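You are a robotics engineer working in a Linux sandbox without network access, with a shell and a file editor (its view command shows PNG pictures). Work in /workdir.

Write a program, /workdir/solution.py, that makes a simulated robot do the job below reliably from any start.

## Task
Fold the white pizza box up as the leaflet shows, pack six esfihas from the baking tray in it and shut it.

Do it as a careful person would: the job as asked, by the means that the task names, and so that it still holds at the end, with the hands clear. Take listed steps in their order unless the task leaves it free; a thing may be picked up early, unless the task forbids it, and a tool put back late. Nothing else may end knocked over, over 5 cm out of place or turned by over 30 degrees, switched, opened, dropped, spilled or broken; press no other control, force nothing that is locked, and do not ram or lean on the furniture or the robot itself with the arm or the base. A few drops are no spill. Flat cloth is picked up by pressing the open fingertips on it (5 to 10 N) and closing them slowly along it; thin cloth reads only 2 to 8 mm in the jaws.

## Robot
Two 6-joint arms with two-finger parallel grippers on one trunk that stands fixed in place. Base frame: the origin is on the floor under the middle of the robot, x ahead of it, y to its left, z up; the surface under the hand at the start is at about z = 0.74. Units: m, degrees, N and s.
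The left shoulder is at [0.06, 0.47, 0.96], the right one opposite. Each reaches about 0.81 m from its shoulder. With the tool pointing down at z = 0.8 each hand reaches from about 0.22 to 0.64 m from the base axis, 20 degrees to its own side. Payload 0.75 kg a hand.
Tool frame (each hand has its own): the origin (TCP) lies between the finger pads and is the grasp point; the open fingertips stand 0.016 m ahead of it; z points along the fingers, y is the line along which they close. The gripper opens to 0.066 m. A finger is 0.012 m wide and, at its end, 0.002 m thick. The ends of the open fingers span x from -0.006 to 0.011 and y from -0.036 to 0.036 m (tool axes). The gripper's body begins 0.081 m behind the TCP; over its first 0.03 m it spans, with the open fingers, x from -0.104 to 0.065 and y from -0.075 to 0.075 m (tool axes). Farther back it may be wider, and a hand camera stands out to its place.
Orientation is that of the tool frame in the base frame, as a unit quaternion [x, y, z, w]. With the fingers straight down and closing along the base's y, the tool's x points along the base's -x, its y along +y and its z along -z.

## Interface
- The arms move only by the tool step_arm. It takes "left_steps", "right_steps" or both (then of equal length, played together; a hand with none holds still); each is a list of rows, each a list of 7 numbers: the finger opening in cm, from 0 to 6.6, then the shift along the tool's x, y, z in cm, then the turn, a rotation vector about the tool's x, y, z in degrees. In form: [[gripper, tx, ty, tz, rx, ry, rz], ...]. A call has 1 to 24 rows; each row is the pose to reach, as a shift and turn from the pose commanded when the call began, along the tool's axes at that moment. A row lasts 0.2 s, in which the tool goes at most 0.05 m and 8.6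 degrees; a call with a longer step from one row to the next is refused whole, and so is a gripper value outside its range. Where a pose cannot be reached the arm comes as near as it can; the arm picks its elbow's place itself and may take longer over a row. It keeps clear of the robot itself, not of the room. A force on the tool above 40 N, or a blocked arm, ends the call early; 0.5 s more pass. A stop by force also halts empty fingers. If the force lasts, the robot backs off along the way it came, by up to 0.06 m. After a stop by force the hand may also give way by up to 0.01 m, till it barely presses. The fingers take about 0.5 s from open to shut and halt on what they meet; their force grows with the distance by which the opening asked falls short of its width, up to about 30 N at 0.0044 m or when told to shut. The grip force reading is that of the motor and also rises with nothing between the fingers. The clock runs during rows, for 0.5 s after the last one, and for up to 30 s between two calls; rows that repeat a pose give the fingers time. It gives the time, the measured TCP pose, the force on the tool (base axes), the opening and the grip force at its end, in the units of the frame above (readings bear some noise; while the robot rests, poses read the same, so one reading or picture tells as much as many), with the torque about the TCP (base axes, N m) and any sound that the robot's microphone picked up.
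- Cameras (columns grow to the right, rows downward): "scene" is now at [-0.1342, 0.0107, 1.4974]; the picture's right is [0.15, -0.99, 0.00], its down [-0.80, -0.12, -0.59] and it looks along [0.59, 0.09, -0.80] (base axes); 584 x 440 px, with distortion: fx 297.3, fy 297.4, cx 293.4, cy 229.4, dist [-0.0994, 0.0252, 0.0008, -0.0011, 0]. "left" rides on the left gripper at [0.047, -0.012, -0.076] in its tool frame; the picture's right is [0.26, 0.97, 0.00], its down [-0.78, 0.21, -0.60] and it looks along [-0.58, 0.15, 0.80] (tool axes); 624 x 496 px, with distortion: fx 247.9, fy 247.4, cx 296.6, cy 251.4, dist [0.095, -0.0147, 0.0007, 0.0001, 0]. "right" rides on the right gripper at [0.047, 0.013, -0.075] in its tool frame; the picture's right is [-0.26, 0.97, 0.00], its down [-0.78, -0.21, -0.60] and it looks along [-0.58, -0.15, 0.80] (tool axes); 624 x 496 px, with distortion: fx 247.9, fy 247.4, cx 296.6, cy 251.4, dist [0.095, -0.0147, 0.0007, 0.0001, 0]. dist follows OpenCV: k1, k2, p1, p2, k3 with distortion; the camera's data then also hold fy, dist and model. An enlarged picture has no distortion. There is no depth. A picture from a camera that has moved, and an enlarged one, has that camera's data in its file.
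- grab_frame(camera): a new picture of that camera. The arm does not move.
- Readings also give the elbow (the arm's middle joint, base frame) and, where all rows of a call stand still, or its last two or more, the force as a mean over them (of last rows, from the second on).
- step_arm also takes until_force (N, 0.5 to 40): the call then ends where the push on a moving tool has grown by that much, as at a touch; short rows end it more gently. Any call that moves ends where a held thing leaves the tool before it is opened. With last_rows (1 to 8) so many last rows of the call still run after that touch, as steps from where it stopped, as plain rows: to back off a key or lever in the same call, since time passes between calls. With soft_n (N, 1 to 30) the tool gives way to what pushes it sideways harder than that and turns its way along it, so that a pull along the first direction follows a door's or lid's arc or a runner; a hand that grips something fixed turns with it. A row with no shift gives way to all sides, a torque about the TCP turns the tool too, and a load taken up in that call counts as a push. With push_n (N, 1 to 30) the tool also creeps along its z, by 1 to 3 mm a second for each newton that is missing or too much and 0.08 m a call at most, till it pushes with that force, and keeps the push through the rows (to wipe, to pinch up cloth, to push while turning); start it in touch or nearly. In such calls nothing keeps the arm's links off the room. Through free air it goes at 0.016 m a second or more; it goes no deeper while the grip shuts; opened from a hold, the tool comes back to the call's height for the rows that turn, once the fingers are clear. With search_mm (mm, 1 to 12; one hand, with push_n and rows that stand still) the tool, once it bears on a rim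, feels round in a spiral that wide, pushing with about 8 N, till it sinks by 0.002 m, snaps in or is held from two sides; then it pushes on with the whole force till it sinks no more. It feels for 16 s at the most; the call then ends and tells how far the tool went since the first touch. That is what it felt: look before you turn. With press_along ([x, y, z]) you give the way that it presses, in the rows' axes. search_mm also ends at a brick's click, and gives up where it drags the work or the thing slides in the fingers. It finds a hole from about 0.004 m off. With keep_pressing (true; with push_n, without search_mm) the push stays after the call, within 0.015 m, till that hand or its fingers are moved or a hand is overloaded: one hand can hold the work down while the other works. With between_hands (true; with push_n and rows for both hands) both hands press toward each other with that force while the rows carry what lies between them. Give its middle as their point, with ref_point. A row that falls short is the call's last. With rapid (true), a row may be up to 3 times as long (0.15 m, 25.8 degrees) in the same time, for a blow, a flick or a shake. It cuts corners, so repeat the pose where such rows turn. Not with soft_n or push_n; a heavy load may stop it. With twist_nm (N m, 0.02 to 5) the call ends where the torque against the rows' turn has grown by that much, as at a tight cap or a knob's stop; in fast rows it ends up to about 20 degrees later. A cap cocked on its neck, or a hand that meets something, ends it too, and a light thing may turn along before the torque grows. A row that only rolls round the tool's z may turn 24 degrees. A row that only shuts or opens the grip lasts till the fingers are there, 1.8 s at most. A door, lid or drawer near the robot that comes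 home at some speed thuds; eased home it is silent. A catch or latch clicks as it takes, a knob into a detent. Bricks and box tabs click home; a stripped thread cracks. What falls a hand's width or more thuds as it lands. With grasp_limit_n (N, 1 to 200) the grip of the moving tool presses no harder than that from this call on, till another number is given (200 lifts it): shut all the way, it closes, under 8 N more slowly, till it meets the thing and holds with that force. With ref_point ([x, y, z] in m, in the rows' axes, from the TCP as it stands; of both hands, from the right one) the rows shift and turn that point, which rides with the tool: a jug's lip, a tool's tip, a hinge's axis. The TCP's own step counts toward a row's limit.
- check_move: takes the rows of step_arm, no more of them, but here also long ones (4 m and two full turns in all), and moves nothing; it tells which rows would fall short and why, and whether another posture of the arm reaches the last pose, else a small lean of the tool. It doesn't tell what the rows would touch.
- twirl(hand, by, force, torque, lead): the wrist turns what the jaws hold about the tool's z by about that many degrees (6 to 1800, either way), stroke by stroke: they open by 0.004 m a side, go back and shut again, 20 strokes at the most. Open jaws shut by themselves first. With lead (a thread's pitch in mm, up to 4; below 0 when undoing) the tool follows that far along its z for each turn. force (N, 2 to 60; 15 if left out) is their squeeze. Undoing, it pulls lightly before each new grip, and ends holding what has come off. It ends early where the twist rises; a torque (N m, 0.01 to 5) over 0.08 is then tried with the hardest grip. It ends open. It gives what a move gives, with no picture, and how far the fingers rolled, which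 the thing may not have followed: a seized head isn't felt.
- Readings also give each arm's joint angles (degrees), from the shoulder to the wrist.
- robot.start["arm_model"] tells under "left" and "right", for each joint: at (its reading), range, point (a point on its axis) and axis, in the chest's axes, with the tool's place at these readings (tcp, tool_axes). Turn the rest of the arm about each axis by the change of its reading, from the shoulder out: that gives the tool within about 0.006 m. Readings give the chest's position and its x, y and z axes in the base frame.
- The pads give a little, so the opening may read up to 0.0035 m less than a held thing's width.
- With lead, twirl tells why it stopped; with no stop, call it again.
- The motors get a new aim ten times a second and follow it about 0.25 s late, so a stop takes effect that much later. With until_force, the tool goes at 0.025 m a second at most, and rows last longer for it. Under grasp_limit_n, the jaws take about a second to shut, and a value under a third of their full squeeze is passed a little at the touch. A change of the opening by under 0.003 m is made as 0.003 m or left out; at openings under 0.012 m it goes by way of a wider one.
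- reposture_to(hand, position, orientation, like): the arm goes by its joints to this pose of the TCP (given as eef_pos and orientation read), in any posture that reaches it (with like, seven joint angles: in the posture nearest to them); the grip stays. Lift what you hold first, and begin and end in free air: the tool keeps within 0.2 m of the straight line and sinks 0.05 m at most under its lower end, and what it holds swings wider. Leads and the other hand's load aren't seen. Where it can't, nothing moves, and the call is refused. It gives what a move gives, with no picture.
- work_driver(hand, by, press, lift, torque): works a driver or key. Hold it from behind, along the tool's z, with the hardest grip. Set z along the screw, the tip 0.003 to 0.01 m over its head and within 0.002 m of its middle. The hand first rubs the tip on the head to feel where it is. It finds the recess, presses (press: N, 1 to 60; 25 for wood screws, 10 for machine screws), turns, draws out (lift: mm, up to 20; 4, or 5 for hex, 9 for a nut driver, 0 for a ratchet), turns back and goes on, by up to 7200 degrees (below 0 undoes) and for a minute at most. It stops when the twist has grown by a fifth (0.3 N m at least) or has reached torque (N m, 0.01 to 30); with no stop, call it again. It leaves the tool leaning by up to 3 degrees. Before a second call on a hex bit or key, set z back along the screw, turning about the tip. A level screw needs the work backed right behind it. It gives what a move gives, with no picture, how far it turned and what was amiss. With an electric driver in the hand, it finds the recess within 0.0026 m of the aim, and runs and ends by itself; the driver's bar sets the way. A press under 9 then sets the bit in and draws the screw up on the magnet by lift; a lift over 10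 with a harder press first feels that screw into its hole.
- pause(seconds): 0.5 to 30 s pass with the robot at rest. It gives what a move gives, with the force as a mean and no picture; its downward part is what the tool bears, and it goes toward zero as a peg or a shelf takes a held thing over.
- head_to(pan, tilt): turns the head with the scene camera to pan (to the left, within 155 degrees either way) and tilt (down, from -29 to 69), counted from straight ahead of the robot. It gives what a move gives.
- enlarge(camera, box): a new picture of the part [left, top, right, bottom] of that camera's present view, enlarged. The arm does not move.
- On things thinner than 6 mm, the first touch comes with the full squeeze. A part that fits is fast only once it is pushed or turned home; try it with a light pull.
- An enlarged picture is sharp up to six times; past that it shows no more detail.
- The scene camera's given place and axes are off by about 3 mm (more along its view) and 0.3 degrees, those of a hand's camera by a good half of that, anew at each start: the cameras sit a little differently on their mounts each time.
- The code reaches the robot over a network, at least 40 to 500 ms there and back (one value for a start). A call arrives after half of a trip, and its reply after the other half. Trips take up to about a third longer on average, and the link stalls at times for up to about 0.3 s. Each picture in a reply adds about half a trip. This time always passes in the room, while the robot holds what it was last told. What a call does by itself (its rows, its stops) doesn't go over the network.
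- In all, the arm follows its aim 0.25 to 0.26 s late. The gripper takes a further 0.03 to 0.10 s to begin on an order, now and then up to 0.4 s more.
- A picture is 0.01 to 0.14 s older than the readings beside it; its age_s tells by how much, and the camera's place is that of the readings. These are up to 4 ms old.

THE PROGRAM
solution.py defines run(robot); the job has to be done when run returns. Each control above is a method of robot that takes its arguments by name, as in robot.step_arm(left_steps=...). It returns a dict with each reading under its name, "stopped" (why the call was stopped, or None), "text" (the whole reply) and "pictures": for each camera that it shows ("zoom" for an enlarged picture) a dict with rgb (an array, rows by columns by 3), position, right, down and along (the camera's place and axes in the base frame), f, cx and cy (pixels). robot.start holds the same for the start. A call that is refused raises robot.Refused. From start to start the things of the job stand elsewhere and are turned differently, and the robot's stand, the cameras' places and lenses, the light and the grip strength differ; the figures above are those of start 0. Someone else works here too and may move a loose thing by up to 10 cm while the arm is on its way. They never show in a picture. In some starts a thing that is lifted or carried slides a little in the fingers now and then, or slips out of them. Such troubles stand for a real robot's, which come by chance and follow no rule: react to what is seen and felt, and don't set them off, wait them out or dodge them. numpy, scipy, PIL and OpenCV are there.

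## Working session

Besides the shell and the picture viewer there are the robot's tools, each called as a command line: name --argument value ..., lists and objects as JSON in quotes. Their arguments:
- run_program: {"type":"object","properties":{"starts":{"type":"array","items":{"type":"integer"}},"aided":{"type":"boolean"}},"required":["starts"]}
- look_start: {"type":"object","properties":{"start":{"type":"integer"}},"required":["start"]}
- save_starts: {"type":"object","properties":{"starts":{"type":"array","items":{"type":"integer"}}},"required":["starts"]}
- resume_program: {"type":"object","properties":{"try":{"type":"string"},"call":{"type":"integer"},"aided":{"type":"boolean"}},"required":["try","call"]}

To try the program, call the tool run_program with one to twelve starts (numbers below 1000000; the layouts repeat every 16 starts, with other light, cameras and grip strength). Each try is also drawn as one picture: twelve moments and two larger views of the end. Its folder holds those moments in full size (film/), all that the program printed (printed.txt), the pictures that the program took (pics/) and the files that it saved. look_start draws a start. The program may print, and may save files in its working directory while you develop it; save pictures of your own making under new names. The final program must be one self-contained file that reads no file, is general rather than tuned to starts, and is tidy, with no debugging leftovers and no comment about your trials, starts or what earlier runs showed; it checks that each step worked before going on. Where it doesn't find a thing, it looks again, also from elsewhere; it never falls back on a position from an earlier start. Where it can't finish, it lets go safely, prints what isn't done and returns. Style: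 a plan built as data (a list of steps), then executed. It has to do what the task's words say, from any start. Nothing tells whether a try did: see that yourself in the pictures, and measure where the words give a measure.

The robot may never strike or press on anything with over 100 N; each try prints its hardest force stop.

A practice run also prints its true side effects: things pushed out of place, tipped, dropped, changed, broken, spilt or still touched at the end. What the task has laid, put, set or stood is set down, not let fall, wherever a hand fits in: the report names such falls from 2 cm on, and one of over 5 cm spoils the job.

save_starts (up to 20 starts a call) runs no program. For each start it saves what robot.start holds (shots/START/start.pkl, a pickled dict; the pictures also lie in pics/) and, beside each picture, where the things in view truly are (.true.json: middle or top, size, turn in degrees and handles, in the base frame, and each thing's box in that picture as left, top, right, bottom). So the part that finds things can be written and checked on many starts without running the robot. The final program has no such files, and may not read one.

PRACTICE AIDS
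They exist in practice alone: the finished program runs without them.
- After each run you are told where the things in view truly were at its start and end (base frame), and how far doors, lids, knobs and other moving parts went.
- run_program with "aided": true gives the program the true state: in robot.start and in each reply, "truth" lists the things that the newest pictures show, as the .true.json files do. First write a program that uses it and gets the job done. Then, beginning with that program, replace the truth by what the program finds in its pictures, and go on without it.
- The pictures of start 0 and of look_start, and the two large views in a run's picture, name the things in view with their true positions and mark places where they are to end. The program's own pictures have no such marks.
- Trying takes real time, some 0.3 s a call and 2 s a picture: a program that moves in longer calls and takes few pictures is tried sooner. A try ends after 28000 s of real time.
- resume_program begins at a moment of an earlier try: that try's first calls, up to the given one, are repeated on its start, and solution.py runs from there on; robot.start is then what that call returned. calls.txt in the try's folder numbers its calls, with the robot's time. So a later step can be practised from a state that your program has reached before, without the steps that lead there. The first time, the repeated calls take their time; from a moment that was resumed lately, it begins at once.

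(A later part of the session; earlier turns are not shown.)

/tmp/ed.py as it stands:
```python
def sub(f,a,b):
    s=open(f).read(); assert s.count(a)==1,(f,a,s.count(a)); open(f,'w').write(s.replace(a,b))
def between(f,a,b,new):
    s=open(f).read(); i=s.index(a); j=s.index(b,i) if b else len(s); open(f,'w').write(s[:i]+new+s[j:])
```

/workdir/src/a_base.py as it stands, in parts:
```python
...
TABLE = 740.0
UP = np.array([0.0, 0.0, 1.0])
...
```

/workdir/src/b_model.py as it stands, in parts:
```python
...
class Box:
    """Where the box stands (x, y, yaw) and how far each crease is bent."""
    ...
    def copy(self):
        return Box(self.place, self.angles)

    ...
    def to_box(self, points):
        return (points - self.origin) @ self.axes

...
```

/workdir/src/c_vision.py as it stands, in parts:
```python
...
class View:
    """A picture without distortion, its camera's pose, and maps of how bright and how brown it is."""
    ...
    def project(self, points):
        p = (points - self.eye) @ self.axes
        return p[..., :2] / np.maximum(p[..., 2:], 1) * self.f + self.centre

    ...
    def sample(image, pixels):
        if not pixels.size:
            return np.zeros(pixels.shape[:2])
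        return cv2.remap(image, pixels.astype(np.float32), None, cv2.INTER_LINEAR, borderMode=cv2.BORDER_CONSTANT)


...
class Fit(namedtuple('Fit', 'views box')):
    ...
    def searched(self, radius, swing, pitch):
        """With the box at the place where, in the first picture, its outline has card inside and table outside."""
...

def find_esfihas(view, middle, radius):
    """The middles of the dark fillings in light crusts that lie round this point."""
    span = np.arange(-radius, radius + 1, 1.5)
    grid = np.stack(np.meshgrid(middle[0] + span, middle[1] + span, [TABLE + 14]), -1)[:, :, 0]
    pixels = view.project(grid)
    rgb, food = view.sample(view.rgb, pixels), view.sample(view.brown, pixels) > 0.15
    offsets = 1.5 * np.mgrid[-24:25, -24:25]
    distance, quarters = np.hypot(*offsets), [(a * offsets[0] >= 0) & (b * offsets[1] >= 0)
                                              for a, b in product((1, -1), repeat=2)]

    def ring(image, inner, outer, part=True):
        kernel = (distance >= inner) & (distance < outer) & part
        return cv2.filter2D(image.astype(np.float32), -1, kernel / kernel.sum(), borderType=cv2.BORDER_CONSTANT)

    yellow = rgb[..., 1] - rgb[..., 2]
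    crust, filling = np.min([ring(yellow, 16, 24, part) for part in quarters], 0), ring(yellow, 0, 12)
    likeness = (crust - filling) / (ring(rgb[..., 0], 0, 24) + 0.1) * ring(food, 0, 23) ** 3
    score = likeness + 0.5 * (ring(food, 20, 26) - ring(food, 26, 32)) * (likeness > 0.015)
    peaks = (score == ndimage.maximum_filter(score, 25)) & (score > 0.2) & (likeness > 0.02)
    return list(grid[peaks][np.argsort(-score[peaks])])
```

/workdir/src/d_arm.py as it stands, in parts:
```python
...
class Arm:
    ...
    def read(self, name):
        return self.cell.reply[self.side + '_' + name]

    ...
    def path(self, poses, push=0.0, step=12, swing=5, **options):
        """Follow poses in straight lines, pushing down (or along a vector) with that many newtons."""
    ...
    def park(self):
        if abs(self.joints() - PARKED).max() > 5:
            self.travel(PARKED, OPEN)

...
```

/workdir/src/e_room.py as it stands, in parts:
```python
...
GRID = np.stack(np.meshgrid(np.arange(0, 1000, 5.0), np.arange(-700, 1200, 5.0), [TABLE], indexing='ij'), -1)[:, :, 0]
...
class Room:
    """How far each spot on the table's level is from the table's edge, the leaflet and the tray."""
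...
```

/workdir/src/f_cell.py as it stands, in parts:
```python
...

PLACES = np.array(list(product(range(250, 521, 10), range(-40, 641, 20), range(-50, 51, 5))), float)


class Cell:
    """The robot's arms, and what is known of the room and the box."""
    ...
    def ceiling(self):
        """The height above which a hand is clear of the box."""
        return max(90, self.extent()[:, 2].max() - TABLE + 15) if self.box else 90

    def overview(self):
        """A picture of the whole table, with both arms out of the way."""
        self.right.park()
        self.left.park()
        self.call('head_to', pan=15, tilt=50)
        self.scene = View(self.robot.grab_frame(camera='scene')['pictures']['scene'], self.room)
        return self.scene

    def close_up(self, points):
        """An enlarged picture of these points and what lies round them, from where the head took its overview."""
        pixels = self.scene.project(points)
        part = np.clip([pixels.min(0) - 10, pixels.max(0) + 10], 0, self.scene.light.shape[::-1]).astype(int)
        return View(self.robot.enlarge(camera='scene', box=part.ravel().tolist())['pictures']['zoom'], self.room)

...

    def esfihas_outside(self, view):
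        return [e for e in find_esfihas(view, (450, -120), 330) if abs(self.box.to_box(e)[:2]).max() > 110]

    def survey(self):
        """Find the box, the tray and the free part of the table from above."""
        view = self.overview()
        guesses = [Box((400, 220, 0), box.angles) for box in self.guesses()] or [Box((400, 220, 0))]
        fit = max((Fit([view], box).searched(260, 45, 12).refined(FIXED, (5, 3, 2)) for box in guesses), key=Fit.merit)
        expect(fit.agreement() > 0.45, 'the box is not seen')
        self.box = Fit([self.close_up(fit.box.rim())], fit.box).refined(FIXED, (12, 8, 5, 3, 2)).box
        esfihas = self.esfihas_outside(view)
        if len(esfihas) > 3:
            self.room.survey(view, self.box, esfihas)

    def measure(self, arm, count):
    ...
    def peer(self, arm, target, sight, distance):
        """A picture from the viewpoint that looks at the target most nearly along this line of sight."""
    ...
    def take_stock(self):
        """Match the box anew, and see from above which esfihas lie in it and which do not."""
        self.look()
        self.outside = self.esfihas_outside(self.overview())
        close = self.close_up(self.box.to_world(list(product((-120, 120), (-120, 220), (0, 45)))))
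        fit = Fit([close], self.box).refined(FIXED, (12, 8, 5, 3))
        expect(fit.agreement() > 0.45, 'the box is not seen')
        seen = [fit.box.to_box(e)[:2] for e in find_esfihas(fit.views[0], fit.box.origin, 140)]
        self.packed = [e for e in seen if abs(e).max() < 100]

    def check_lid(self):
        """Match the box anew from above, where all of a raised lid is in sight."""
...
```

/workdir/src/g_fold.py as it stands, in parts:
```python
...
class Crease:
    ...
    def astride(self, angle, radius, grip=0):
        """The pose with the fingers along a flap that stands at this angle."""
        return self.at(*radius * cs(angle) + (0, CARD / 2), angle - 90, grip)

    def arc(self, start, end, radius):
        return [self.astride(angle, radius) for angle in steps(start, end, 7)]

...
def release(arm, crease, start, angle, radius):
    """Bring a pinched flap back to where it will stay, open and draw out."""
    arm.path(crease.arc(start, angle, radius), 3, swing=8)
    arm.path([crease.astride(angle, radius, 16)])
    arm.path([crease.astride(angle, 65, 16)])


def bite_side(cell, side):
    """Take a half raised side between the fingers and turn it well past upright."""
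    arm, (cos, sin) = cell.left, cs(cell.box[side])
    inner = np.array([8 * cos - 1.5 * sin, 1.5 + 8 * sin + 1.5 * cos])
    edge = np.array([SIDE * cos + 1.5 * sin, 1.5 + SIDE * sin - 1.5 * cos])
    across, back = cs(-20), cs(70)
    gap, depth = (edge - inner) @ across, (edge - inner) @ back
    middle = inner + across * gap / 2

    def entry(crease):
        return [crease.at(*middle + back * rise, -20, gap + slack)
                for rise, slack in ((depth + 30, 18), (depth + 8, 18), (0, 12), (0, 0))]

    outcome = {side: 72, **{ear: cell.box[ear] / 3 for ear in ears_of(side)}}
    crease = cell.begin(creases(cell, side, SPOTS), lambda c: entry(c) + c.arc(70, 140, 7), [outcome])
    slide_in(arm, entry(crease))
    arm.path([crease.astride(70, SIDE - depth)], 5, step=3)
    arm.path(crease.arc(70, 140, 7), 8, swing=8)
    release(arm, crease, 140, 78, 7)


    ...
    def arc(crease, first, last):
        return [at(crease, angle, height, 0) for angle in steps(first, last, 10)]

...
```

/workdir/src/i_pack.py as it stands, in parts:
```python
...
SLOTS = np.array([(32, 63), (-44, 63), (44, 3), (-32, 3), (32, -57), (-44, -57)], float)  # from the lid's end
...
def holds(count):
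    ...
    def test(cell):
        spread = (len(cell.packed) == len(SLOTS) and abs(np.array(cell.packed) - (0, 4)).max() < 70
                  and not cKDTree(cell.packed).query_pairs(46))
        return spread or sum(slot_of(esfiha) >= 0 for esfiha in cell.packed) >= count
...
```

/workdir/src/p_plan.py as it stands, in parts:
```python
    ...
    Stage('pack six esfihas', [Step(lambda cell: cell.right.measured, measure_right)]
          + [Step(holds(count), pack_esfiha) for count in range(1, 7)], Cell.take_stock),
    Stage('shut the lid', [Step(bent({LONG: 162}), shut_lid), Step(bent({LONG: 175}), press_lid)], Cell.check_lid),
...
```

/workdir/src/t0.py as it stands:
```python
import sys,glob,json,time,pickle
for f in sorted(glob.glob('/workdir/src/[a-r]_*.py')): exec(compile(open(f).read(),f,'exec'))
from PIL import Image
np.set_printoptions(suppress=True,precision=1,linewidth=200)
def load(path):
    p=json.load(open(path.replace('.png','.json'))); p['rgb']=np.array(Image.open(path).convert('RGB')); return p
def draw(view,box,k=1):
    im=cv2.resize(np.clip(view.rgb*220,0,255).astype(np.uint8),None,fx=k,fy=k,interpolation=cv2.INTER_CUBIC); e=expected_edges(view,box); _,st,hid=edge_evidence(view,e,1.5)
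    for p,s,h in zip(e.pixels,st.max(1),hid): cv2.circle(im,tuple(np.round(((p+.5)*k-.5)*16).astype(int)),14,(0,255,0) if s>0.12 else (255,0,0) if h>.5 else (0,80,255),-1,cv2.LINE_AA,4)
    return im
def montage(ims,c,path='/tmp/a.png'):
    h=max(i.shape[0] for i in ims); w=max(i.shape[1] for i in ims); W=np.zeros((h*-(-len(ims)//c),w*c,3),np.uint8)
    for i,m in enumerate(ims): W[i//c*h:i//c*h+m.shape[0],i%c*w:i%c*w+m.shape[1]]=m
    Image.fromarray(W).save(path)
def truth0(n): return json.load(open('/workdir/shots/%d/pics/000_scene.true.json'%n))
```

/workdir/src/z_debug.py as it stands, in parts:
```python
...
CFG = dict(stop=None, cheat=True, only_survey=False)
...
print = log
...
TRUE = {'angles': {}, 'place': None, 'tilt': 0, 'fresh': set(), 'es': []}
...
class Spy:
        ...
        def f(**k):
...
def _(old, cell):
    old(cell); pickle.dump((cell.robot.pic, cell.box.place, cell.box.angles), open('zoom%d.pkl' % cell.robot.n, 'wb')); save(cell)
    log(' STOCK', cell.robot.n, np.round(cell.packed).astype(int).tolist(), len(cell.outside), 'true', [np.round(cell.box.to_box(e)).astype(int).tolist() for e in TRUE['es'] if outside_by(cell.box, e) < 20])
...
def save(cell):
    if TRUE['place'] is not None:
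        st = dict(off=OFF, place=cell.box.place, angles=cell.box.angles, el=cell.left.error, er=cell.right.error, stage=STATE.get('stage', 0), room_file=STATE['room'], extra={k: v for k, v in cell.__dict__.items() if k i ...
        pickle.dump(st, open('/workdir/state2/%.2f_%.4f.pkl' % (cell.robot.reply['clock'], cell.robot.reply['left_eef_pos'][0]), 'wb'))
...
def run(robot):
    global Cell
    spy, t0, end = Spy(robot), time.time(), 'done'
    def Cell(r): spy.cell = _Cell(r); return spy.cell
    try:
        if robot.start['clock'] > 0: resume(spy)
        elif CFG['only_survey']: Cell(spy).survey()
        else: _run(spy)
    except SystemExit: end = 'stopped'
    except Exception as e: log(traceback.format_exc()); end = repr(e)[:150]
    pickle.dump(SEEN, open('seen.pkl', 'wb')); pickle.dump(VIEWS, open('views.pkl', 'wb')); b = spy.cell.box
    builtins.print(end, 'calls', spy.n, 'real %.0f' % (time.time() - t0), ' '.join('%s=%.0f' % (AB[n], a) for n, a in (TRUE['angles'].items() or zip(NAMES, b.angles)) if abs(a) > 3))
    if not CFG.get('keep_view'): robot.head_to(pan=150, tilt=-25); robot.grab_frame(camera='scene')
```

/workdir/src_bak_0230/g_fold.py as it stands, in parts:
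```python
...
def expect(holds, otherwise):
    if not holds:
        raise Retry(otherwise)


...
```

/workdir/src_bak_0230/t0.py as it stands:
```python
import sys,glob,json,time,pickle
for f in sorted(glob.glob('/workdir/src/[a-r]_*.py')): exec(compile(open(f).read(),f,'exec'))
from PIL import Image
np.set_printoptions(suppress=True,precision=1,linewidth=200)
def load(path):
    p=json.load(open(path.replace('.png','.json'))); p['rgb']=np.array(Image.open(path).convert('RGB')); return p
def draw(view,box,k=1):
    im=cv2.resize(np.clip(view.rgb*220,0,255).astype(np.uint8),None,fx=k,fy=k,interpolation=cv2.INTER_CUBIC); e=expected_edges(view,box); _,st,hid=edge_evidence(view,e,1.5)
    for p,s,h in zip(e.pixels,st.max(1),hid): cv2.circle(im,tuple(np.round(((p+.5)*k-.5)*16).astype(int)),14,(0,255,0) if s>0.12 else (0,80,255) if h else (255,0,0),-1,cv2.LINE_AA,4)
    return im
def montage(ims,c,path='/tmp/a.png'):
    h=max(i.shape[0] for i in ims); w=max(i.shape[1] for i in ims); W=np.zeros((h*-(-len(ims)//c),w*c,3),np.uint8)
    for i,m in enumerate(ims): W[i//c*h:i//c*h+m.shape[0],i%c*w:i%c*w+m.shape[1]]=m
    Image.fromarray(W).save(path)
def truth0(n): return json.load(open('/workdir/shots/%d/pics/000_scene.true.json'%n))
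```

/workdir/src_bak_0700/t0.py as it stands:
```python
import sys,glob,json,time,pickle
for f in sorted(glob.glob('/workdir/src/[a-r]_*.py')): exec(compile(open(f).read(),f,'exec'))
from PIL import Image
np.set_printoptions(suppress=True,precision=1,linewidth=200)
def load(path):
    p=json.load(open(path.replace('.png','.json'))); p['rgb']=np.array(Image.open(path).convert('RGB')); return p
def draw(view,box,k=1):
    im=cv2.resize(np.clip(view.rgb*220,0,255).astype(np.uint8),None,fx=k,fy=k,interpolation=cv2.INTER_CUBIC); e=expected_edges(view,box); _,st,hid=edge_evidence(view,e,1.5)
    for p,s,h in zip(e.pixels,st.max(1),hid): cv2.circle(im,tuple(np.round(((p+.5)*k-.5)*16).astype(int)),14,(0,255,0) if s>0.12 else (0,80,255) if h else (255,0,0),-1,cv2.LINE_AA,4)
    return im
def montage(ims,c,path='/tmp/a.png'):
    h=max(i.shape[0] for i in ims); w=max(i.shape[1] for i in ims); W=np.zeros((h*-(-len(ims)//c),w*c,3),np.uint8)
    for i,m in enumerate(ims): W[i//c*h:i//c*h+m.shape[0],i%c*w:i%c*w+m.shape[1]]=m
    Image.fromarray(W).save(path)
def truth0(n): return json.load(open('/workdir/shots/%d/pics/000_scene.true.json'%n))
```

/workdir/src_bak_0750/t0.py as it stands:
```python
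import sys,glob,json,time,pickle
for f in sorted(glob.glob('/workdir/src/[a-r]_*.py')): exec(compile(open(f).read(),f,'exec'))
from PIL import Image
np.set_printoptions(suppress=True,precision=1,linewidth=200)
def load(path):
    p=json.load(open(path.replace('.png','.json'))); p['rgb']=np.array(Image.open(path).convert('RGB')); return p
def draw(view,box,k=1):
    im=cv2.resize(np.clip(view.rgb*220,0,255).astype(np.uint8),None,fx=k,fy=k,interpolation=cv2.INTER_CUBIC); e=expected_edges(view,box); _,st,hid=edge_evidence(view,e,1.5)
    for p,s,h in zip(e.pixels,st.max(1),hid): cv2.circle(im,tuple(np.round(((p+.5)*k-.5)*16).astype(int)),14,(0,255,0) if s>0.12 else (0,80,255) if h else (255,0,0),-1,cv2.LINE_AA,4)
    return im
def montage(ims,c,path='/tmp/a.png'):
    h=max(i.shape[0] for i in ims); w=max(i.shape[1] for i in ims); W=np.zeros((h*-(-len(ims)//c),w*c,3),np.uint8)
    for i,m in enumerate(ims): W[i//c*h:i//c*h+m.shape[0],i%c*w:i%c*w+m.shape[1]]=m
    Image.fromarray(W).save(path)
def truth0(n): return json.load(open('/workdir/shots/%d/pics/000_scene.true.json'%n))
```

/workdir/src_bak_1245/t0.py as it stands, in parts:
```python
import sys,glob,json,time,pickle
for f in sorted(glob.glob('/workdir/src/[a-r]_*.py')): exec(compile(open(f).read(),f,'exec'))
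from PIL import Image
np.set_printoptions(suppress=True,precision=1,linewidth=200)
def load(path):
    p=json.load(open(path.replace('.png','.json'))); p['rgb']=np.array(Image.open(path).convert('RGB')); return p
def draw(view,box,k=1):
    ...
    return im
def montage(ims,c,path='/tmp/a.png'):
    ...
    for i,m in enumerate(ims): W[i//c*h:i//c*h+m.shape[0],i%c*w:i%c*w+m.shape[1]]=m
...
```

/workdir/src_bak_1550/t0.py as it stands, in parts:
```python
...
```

```bash
cd /workdir/src; cat > /tmp/fe.py <<'E'
exec(open('/workdir/src/t0.py').read())
ims=[]
for n in list(range(5000,5040)):
    T=truth0(n)['things']; es=np.array([t['centre'] for t in T if t['name']=='esfiha']).reshape(-1,3)*1000
    v=View(load('/workdir/shots/%d/pics/000_scene.png'%n),Room()); f=np.array(find_esfihas(v,(450,-120),330)).reshape(-1,3)
    d=np.linalg.norm(es[:,None,:2]-f[None,:,:2],axis=2) if len(f) and len(es) else np.zeros((len(es),len(f)))+99
    miss=[e for e,k in zip(es,d.min(1) if len(f) else [99]*len(es)) if k>15]; extra=[e for e,k in zip(f,d.min(0) if len(es) else [99]*len(f)) if k>15]
    tb=v.sample(v.brown,v.project(GRID[60:130:4,100:260:4])); 
    print(n,len(es),len(f),'miss',np.round(miss).tolist(),'extra',np.round(extra).tolist(),'brown %.2f'%np.median(tb[tb>0.1]))
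    if miss or extra:
        im=np.clip(v.rgb*220,0,255).astype(np.uint8).copy()
        for e in miss: cv2.circle(im,tuple(v.project(e).astype(int).tolist()),12,(255,0,0),1)
        for e in extra: cv2.circle(im,tuple(v.project(e).astype(int).tolist()),12,(0,255,0),1)
        ims.append(cv2.resize(im[60:320,200:520],None,fx=1.5,fy=1.5))
if ims: montage(ims[:16],4)
E
python /tmp/fe.py; grep -n "STOCK.* \[\] 5" ../runs/123_start*/log.txt
```

```text
5000 6 6 miss [] extra [] brown 0.26
5001 6 5 miss [[442.0, -141.0, 753.0]] extra [] brown 0.28
5002 6 5 miss [[540.0, -136.0, 753.0]] extra [] brown 0.27
5003 6 6 miss [] extra [] brown 0.28
5004 6 6 miss [] extra [] brown 0.27
5005 6 6 miss [] extra [] brown 0.27
5006 6 6 miss [] extra [] brown 0.27
5007 6 6 miss [] extra [] brown 0.28
5008 6 6 miss [] extra [] brown 0.27
5009 6 6 miss [] extra [] brown 0.28
5010 6 6 miss [[330.0, -131.0, 753.0]] extra [[345.0, -130.0, 754.0]] brown 0.28
5011 6 6 miss [] extra [] brown 0.27
5012 6 6 miss [] extra [] brown 0.27
5013 6 6 miss [] extra [] brown 0.27
5014 6 6 miss [] extra [] brown 0.27
5015 6 6 miss [] extra [] brown 0.27
5016 6 5 miss [[524.0, -119.0, 753.0]] extra [] brown 0.26
5017 6 4 miss [[522.0, -121.0, 753.0], [442.0, -141.0, 753.0]] extra [] brown 0.29
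5018 6 5 miss [[540.0, -136.0, 753.0]] extra [] brown 0.27
5019 6 6 miss [] extra [] brown 0.27
5020 6 6 miss [] extra [] brown 0.27
5021 6 5 miss [[422.0, -139.0, 753.0], [456.0, -250.0, 753.0], [384.0, -211.0, 753.0], [494.0, -177.0, 753.0]] extra [[471.0, -254.0, 754.0], [399.0, -214.0, 754.0], [440.0, -141.0, 754.0]] brown 0.28
5022 6 6 miss [] extra [] brown 0.27
5023 6 6 miss [] extra [] brown 0.27
5024 6 6 miss [] extra [] brown 0.27
5025 6 6 miss [] extra [] brown 0.28
5026 6 6 miss [] extra [] brown 0.28
5027 6 6 miss [] extra [] brown 0.26
5028 6 6 miss [] extra [] brown 0.27
5029 6 6 miss [[576.0, -273.0, 753.0]] extra [[591.0, -276.0, 754.0]] brown 0.28
5030 6 6 miss [] extra [] brown 0.27
5031 6 6 miss [] extra [] brown 0.26
5032 6 6 miss [] extra [] brown 0.27
5033 6 6 miss [] extra [] brown 0.27
5034 6 6 miss [] extra [] brown 0.27
5035 6 6 miss [] extra [] brown 0.27
5036 6 6 miss [] extra [] brown 0.27
5037 6 6 miss [] extra [] brown 0.27
5038 6 5 miss [[449.0, -43.0, 753.0]] extra [] brown 0.27
5039 6 6 miss [] extra [] brown 0.26
../runs/123_start29/log.txt:504: STOCK 808 [] 5 true []
```

View /tmp/a.png

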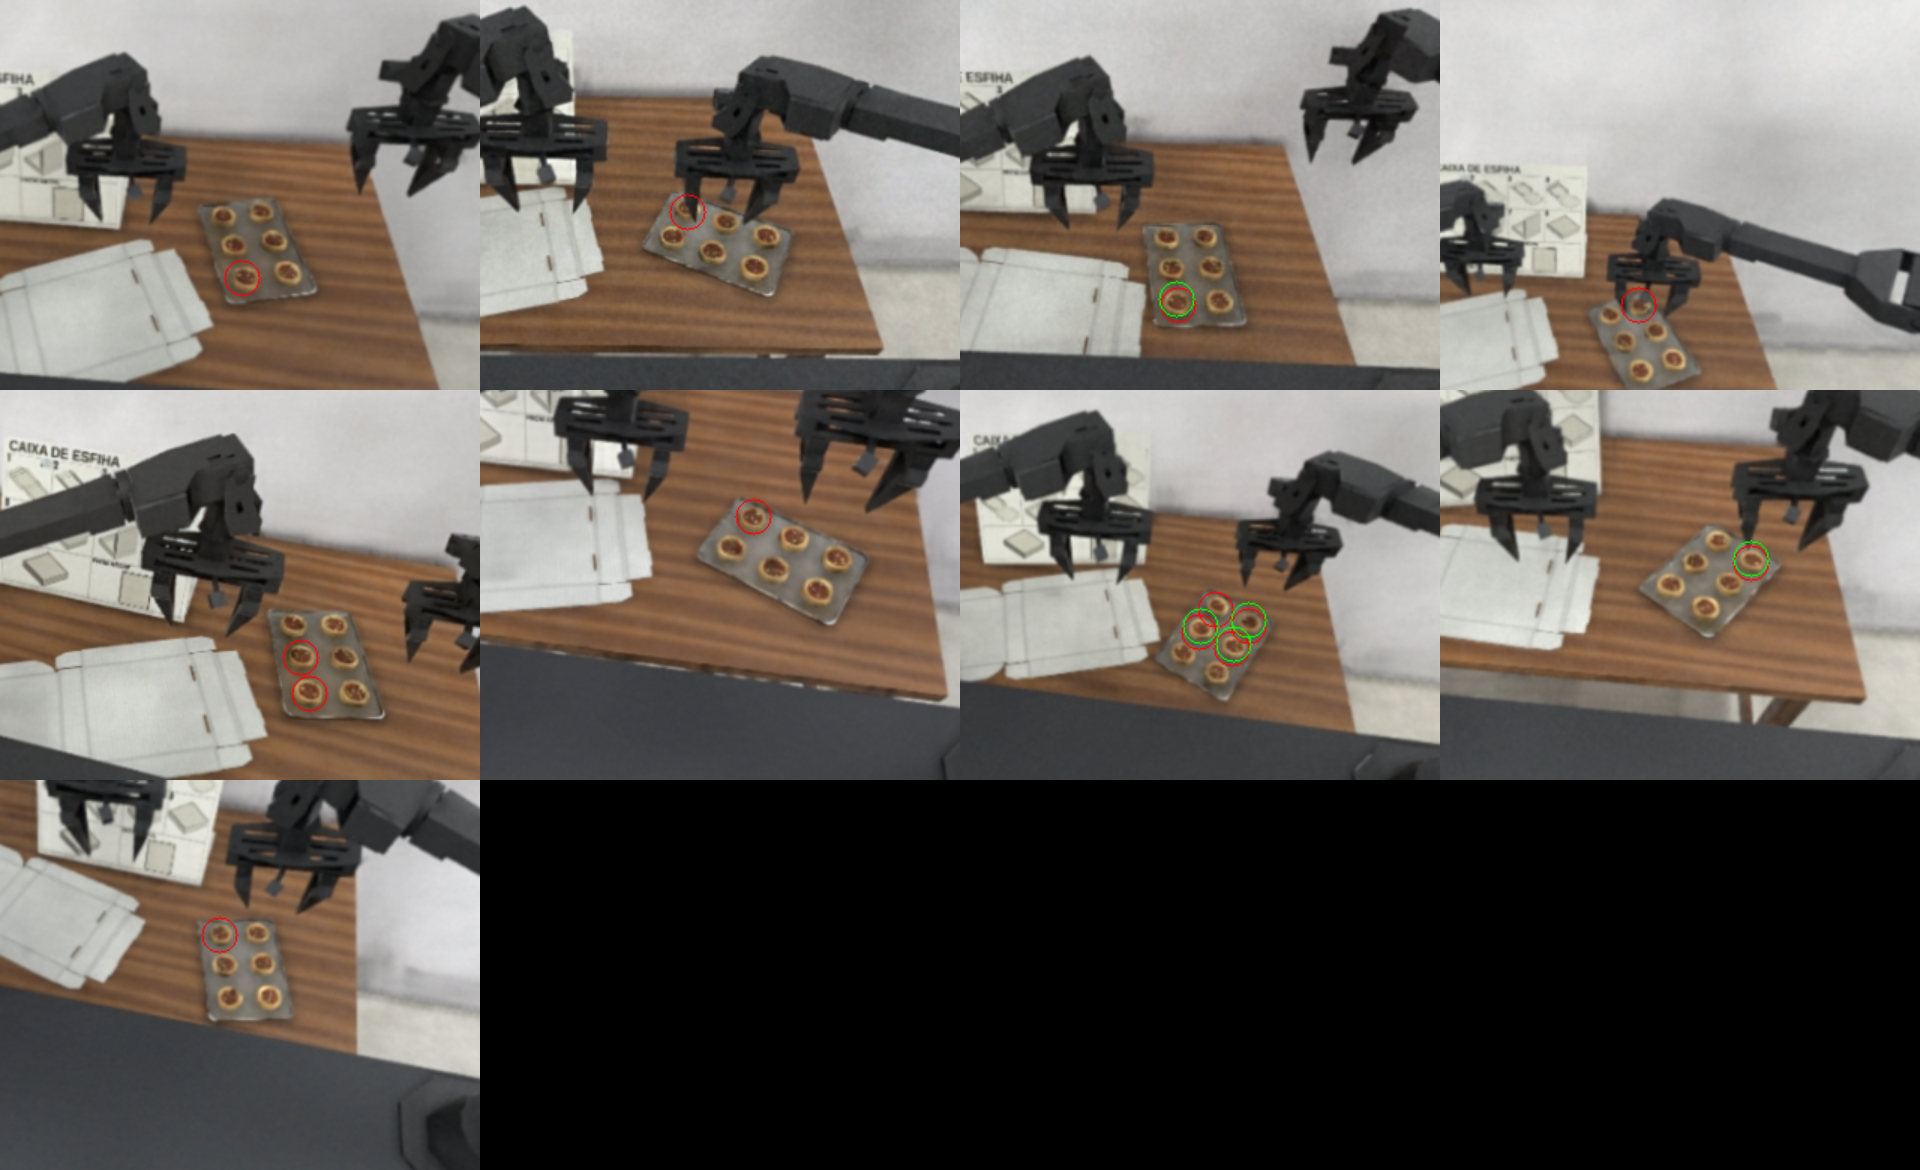

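```bash
cd /workdir/src; cat > /tmp/fe2.py <<'E'
exec(open('/workdir/src/t0.py').read())
import inspect
s=open('/workdir/src/c_vision.py').read(); s=s[s.index('def find_esfihas'):].replace('def find_esfihas','def fe').replace("    peaks = (score","    return grid,score,likeness,ring(food,0,23),ring(food,20,26),ring(food,26,32)\n    peaks = (score"); exec(s)
S=[];F=[]
for n in list(range(5000,5040))+list(range(16)):
    T=truth0(n)['things']; es=np.array([t['centre'] for t in T if t['name']=='esfiha']).reshape(-1,3)*1000
    v=View(load('/workdir/shots/%d/pics/000_scene.png'%n),Room()); grid,score,lk,f0,f1,f2=fe(v,(450,-120),330)
    free=np.ones(score.shape,bool)
    for e in es:
        d=np.linalg.norm(grid[...,:2]-e[:2],axis=-1); m=d<22; free&=d>35; k=np.where(m,score,-9).argmax()
        S.append((score.flat[k],lk.flat[k],f0.flat[k],f1.flat[k],f2.flat[k],n))
    pk=(score == ndimage.maximum_filter(score, 25))&free&(lk>0.015)
    F+= [(a,b,n,*g[:2]) for a,b,g in zip(score[pk],lk[pk],grid[pk])]
np.set_printoptions(precision=3)
S=np.array(sorted(S)); print(S[:20]); print(np.percentile(S,[5,50],axis=0)); S=S[S[:,1].argsort()]; print(S[:10]); print(np.array(sorted(F)[::-1][:15]))
E
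python /tmp/fe2.py
```

```text
[[  -0.002   -0.002    0.407    0.442    0.552 5016.   ]
 [   0.011    0.011    0.626    0.503    0.407 5002.   ]
 [   0.181    0.051    1.       0.982    0.723 5017.   ]
 [   0.185    0.058    1.       0.98     0.725 5001.   ]
 [   0.188    0.048    1.       0.98     0.7   5017.   ]
 [   0.213    0.062    1.       0.992    0.69  5033.   ]
 [   0.215    0.067    1.       1.       0.705    9.   ]
 [   0.219    0.047    1.       0.997    0.653 5001.   ]
 [   0.226    0.081    1.       0.977    0.686 5033.   ]
 [   0.229    0.072    1.       1.       0.686 5001.   ]
 [   0.232    0.022    1.       1.       0.581    9.   ]
 [   0.241    0.026    1.       0.982    0.552 5010.   ]
 [   0.25     0.031    1.       0.987    0.55     5.   ]
 [   0.251    0.075    1.       0.985    0.634 5010.   ]
 [   0.252    0.039    1.       0.982    0.556    9.   ]
 [   0.259    0.022    1.       0.982    0.508   13.   ]
 [   0.265    0.02     1.       1.       0.51  5021.   ]
 [   0.269    0.072    1.       0.975    0.581 5029.   ]
 [   0.273    0.076    1.       0.995    0.601 5017.   ]
 [   0.277    0.064    1.       1.       0.574 5014.   ]]
[[   0.268    0.032    1.       0.959    0.314    2.   ]
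 [   0.361    0.074    1.       0.987    0.413 5011.5  ]]
[[  -0.002   -0.002    0.407    0.442    0.552 5016.   ]
 [   0.011    0.011    0.626    0.503    0.407 5002.   ]
 [   0.329    0.016    1.       0.97     0.343 5018.   ]
 [   0.358    0.017    1.       0.98     0.298 5038.   ]
 [   0.318    0.019    1.       1.       0.403    7.   ]
 [   0.265    0.02     1.       1.       0.51  5021.   ]
 [   0.38     0.02     1.       0.995    0.275 5016.   ]
 [   0.259    0.022    1.       0.982    0.508   13.   ]
 [   0.232    0.022    1.       1.       0.581    9.   ]
 [   0.345    0.023    1.       0.997    0.353 5022.   ]]
[[   0.215    0.016 5038.     246.     186.   ]
 [   0.2      0.016 5022.     247.5    187.5  ]
 [   0.178    0.015 5015.     757.5   -268.5  ]
 [   0.175    0.017   14.     246.     187.5  ]
 [   0.149    0.016 5038.     246.    -313.5  ]
 [   0.147    0.015 5022.     247.5   -310.5  ]
 [   0.144    0.016 5035.     241.5   -312.   ]
 [   0.144    0.019    6.     535.5    -31.5  ]
 [   0.142    0.017   15.     252.    -427.5  ]
 [   0.138    0.018 5019.     241.5   -315.   ]
 [   0.136    0.022 5006.     246.     187.5  ]
 [   0.135    0.016 5039.     244.5   -427.5  ]
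 [   0.134    0.019    6.     433.5    -70.5  ]
 [   0.129    0.016 5033.     250.5   -406.5  ]
 [   0.128    0.016 5023.     249.    -426.   ]]
```

```bash
cd /workdir/src; cat > /tmp/fe3.py <<'E'
exec(open('/workdir/src/t0.py').read())
s=open('/workdir/src/c_vision.py').read(); s=s[s.index('def find_esfihas'):].replace('def find_esfihas','def fe').replace("    peaks = (score","    return grid,score,likeness\n    peaks = (score"); exec(s)
np.set_printoptions(precision=3)
for d in sorted(glob.glob('/workdir/runs/123_start*')):
    R=[];F=[]
    for f in glob.glob(d+'/zoom*.pkl'):
        pic,pl,an=pickle.load(open(f,'rb')); v=View(pic,Room()); b=Box(pl,an); grid,score,lk=fe(v,b.origin,140)
        pk=(score == ndimage.maximum_filter(score, 25))&(abs(b.to_box(grid)[...,:2]).max(-1)<100)
        ok=pk&(score>0.2)&(lk>0.02); R+=list(zip(score[ok],lk[ok])); no=pk&~ok; F+=list(zip(score[no],lk[no]))
    if R: print(d[-8:],len(R),np.min(R,0),'rejected max',np.max(F,0) if F else '')
E
python /tmp/fe3.py
```

```text
_start14 25 [0.424 0.118] rejected max [0.006 0.006]
_start16 23 [0.45  0.104] rejected max [0.004 0.004]
_start17 30 [0.418 0.112] rejected max [0.007 0.007]
_start18 25 [0.482 0.125] rejected max [0.006 0.006]
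_start20 26 [0.437 0.118] rejected max [0.004 0.004]
_start23 30 [0.449 0.104] rejected max [0.005 0.005]
_start24 30 [0.411 0.108] rejected max [0.004 0.004]
_start26 24 [0.463 0.106] rejected max [0.007 0.007]
_start27 21 [0.472 0.12 ] rejected max [0.005 0.005]
_start29 23 [0.446 0.126] rejected max [0.007 0.007]
3_start6 21 [0.492 0.114] rejected max [0.004 0.004]
```

```bash
cd /workdir/src; python - <<'E'
exec(open('/tmp/ed.py').read())
sub('f_cell.py','''range(-50, 51, 5))), float)
''','''range(-50, 51, 5))), float)
RIGHT_HALF = np.array(list(product((200, 700), (-420, 180), [TABLE])))  # of the table, where the right hand reaches
BATCH = 6
''')
between('f_cell.py','    def esfihas_outside(self, view):','    def survey(self):','''    def esfihas_outside(self):
        """The esfihas that are not in the box; while one is missing, a wider and then a hand's picture is searched."""
        middle, found = RIGHT_HALF.mean(0), []
        for picture in (lambda: self.close_up(RIGHT_HALF), lambda: self.scene,
                        lambda: self.peer(self.right, middle, -UP, self.ceiling() + 220)):
            if len(found) + len(self.packed) < BATCH:
                found += [e for e in find_esfihas(picture(), middle, 330) if abs(self.box.to_box(e)[:2]).max() > 110
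                          and all(np.linalg.norm(e - other) > 35 for other in found)]
        self.right.park()
        return found

''')
sub('f_cell.py','''        esfihas = self.esfihas_outside(view)
        if len(esfihas) > 3:
            self.room.survey(view, self.box, esfihas)
''','''        if not self.packed:
            esfihas = self.esfihas_outside()
            expect(len(esfihas) > 3, 'the tray is not seen')
            self.room.survey(view, self.box, esfihas)
''')
sub('f_cell.py','''        self.outside = self.esfihas_outside(self.overview())
''','''        self.overview()
''')
sub('f_cell.py','''        self.packed = [e for e in seen if abs(e).max() < 100]
''','''        self.packed = [e for e in seen if abs(e).max() < 100]
        self.outside = self.esfihas_outside()
''')
sub('i_pack.py','len(cell.packed) == len(SLOTS)','len(cell.packed) == BATCH')
sub('p_plan.py','for count in range(1, 7)]','for count in range(1, BATCH + 1)]')
sub('g_fold.py','''    outcome = {side: 72,''','''    outcome = {side: 70,''')
sub('g_fold.py','''    arm.path(crease.arc(70, 140, 7), 8, swing=8)
    release(arm, crease, 140, 78, 7)
''','''    arm.path(crease.arc(70, 130, 7), 8, swing=8)
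    arm.path([crease.astride(138, 7)], 6, swing=2)
    release(arm, crease, 138, 78, 7)
''')
sub('z_debug.py',"old(cell); pickle.dump((cell.robot.pic, cell.box.place, cell.box.angles), open('zoom%d.pkl' % cell.robot.n, 'wb')); save(cell)","old(cell); save(cell)")
sub('z_debug.py',"elif CFG['only_survey']: Cell(spy).survey()","elif CFG['only_survey']: CFG['only_survey'](Cell(spy))")
E
sed -n '/def esfihas_outside/,/def measure/p' f_cell.py
cat > cfg.py <<'E'
CFG['cheat']=False
def _t(cell):
    cell.survey(); es=TRUE['es']; m=RIGHT_HALF.mean(0); out=[]
    for k,pic in enumerate((lambda: cell.close_up(RIGHT_HALF), lambda: cell.scene, lambda: cell.peer(cell.right, m, -UP, cell.ceiling() + 220))):
        f=find_esfihas(pic(),m,330); out.append([round(min(np.linalg.norm((e-t)[:2]) for t in es)) for e in f])
    cell.right.park(); builtins.print(len(es),out)
CFG['only_survey']=_t
E
./mk.sh z_debug.py
```

```text
    def esfihas_outside(self):
        """The esfihas that are not in the box; while one is missing, a wider and then a hand's picture is searched."""
        middle, found = RIGHT_HALF.mean(0), []
        for picture in (lambda: self.close_up(RIGHT_HALF), lambda: self.scene,
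                        lambda: self.peer(self.right, middle, -UP, self.ceiling() + 220)):
            if len(found) + len(self.packed) < BATCH:
                found += [e for e in find_esfihas(picture(), middle, 330) if abs(self.box.to_box(e)[:2]).max() > 110
                          and all(np.linalg.norm(e - other) > 35 for other in found)]
        self.right.park()
        return found

    def survey(self):
        """Find the box, the tray and the free part of the table from above."""
        view = self.overview()
        guesses = [Box((400, 220, 0), box.angles) for box in self.guesses()] or [Box((400, 220, 0))]
        fit = max((Fit([view], box).searched(260, 45, 12).refined(FIXED, (5, 3, 2)) for box in guesses), key=Fit.merit)
        expect(fit.agreement() > 0.45, 'the box is not seen')
        self.box = Fit([self.close_up(fit.box.rim())], fit.box).refined(FIXED, (12, 8, 5, 3, 2)).box
        if not self.packed:
            esfihas = self.esfihas_outside()
            expect(len(esfihas) > 3, 'the tray is not seen')
            self.room.survey(view, self.box, esfihas)

    def measure(self, arm, count):
```

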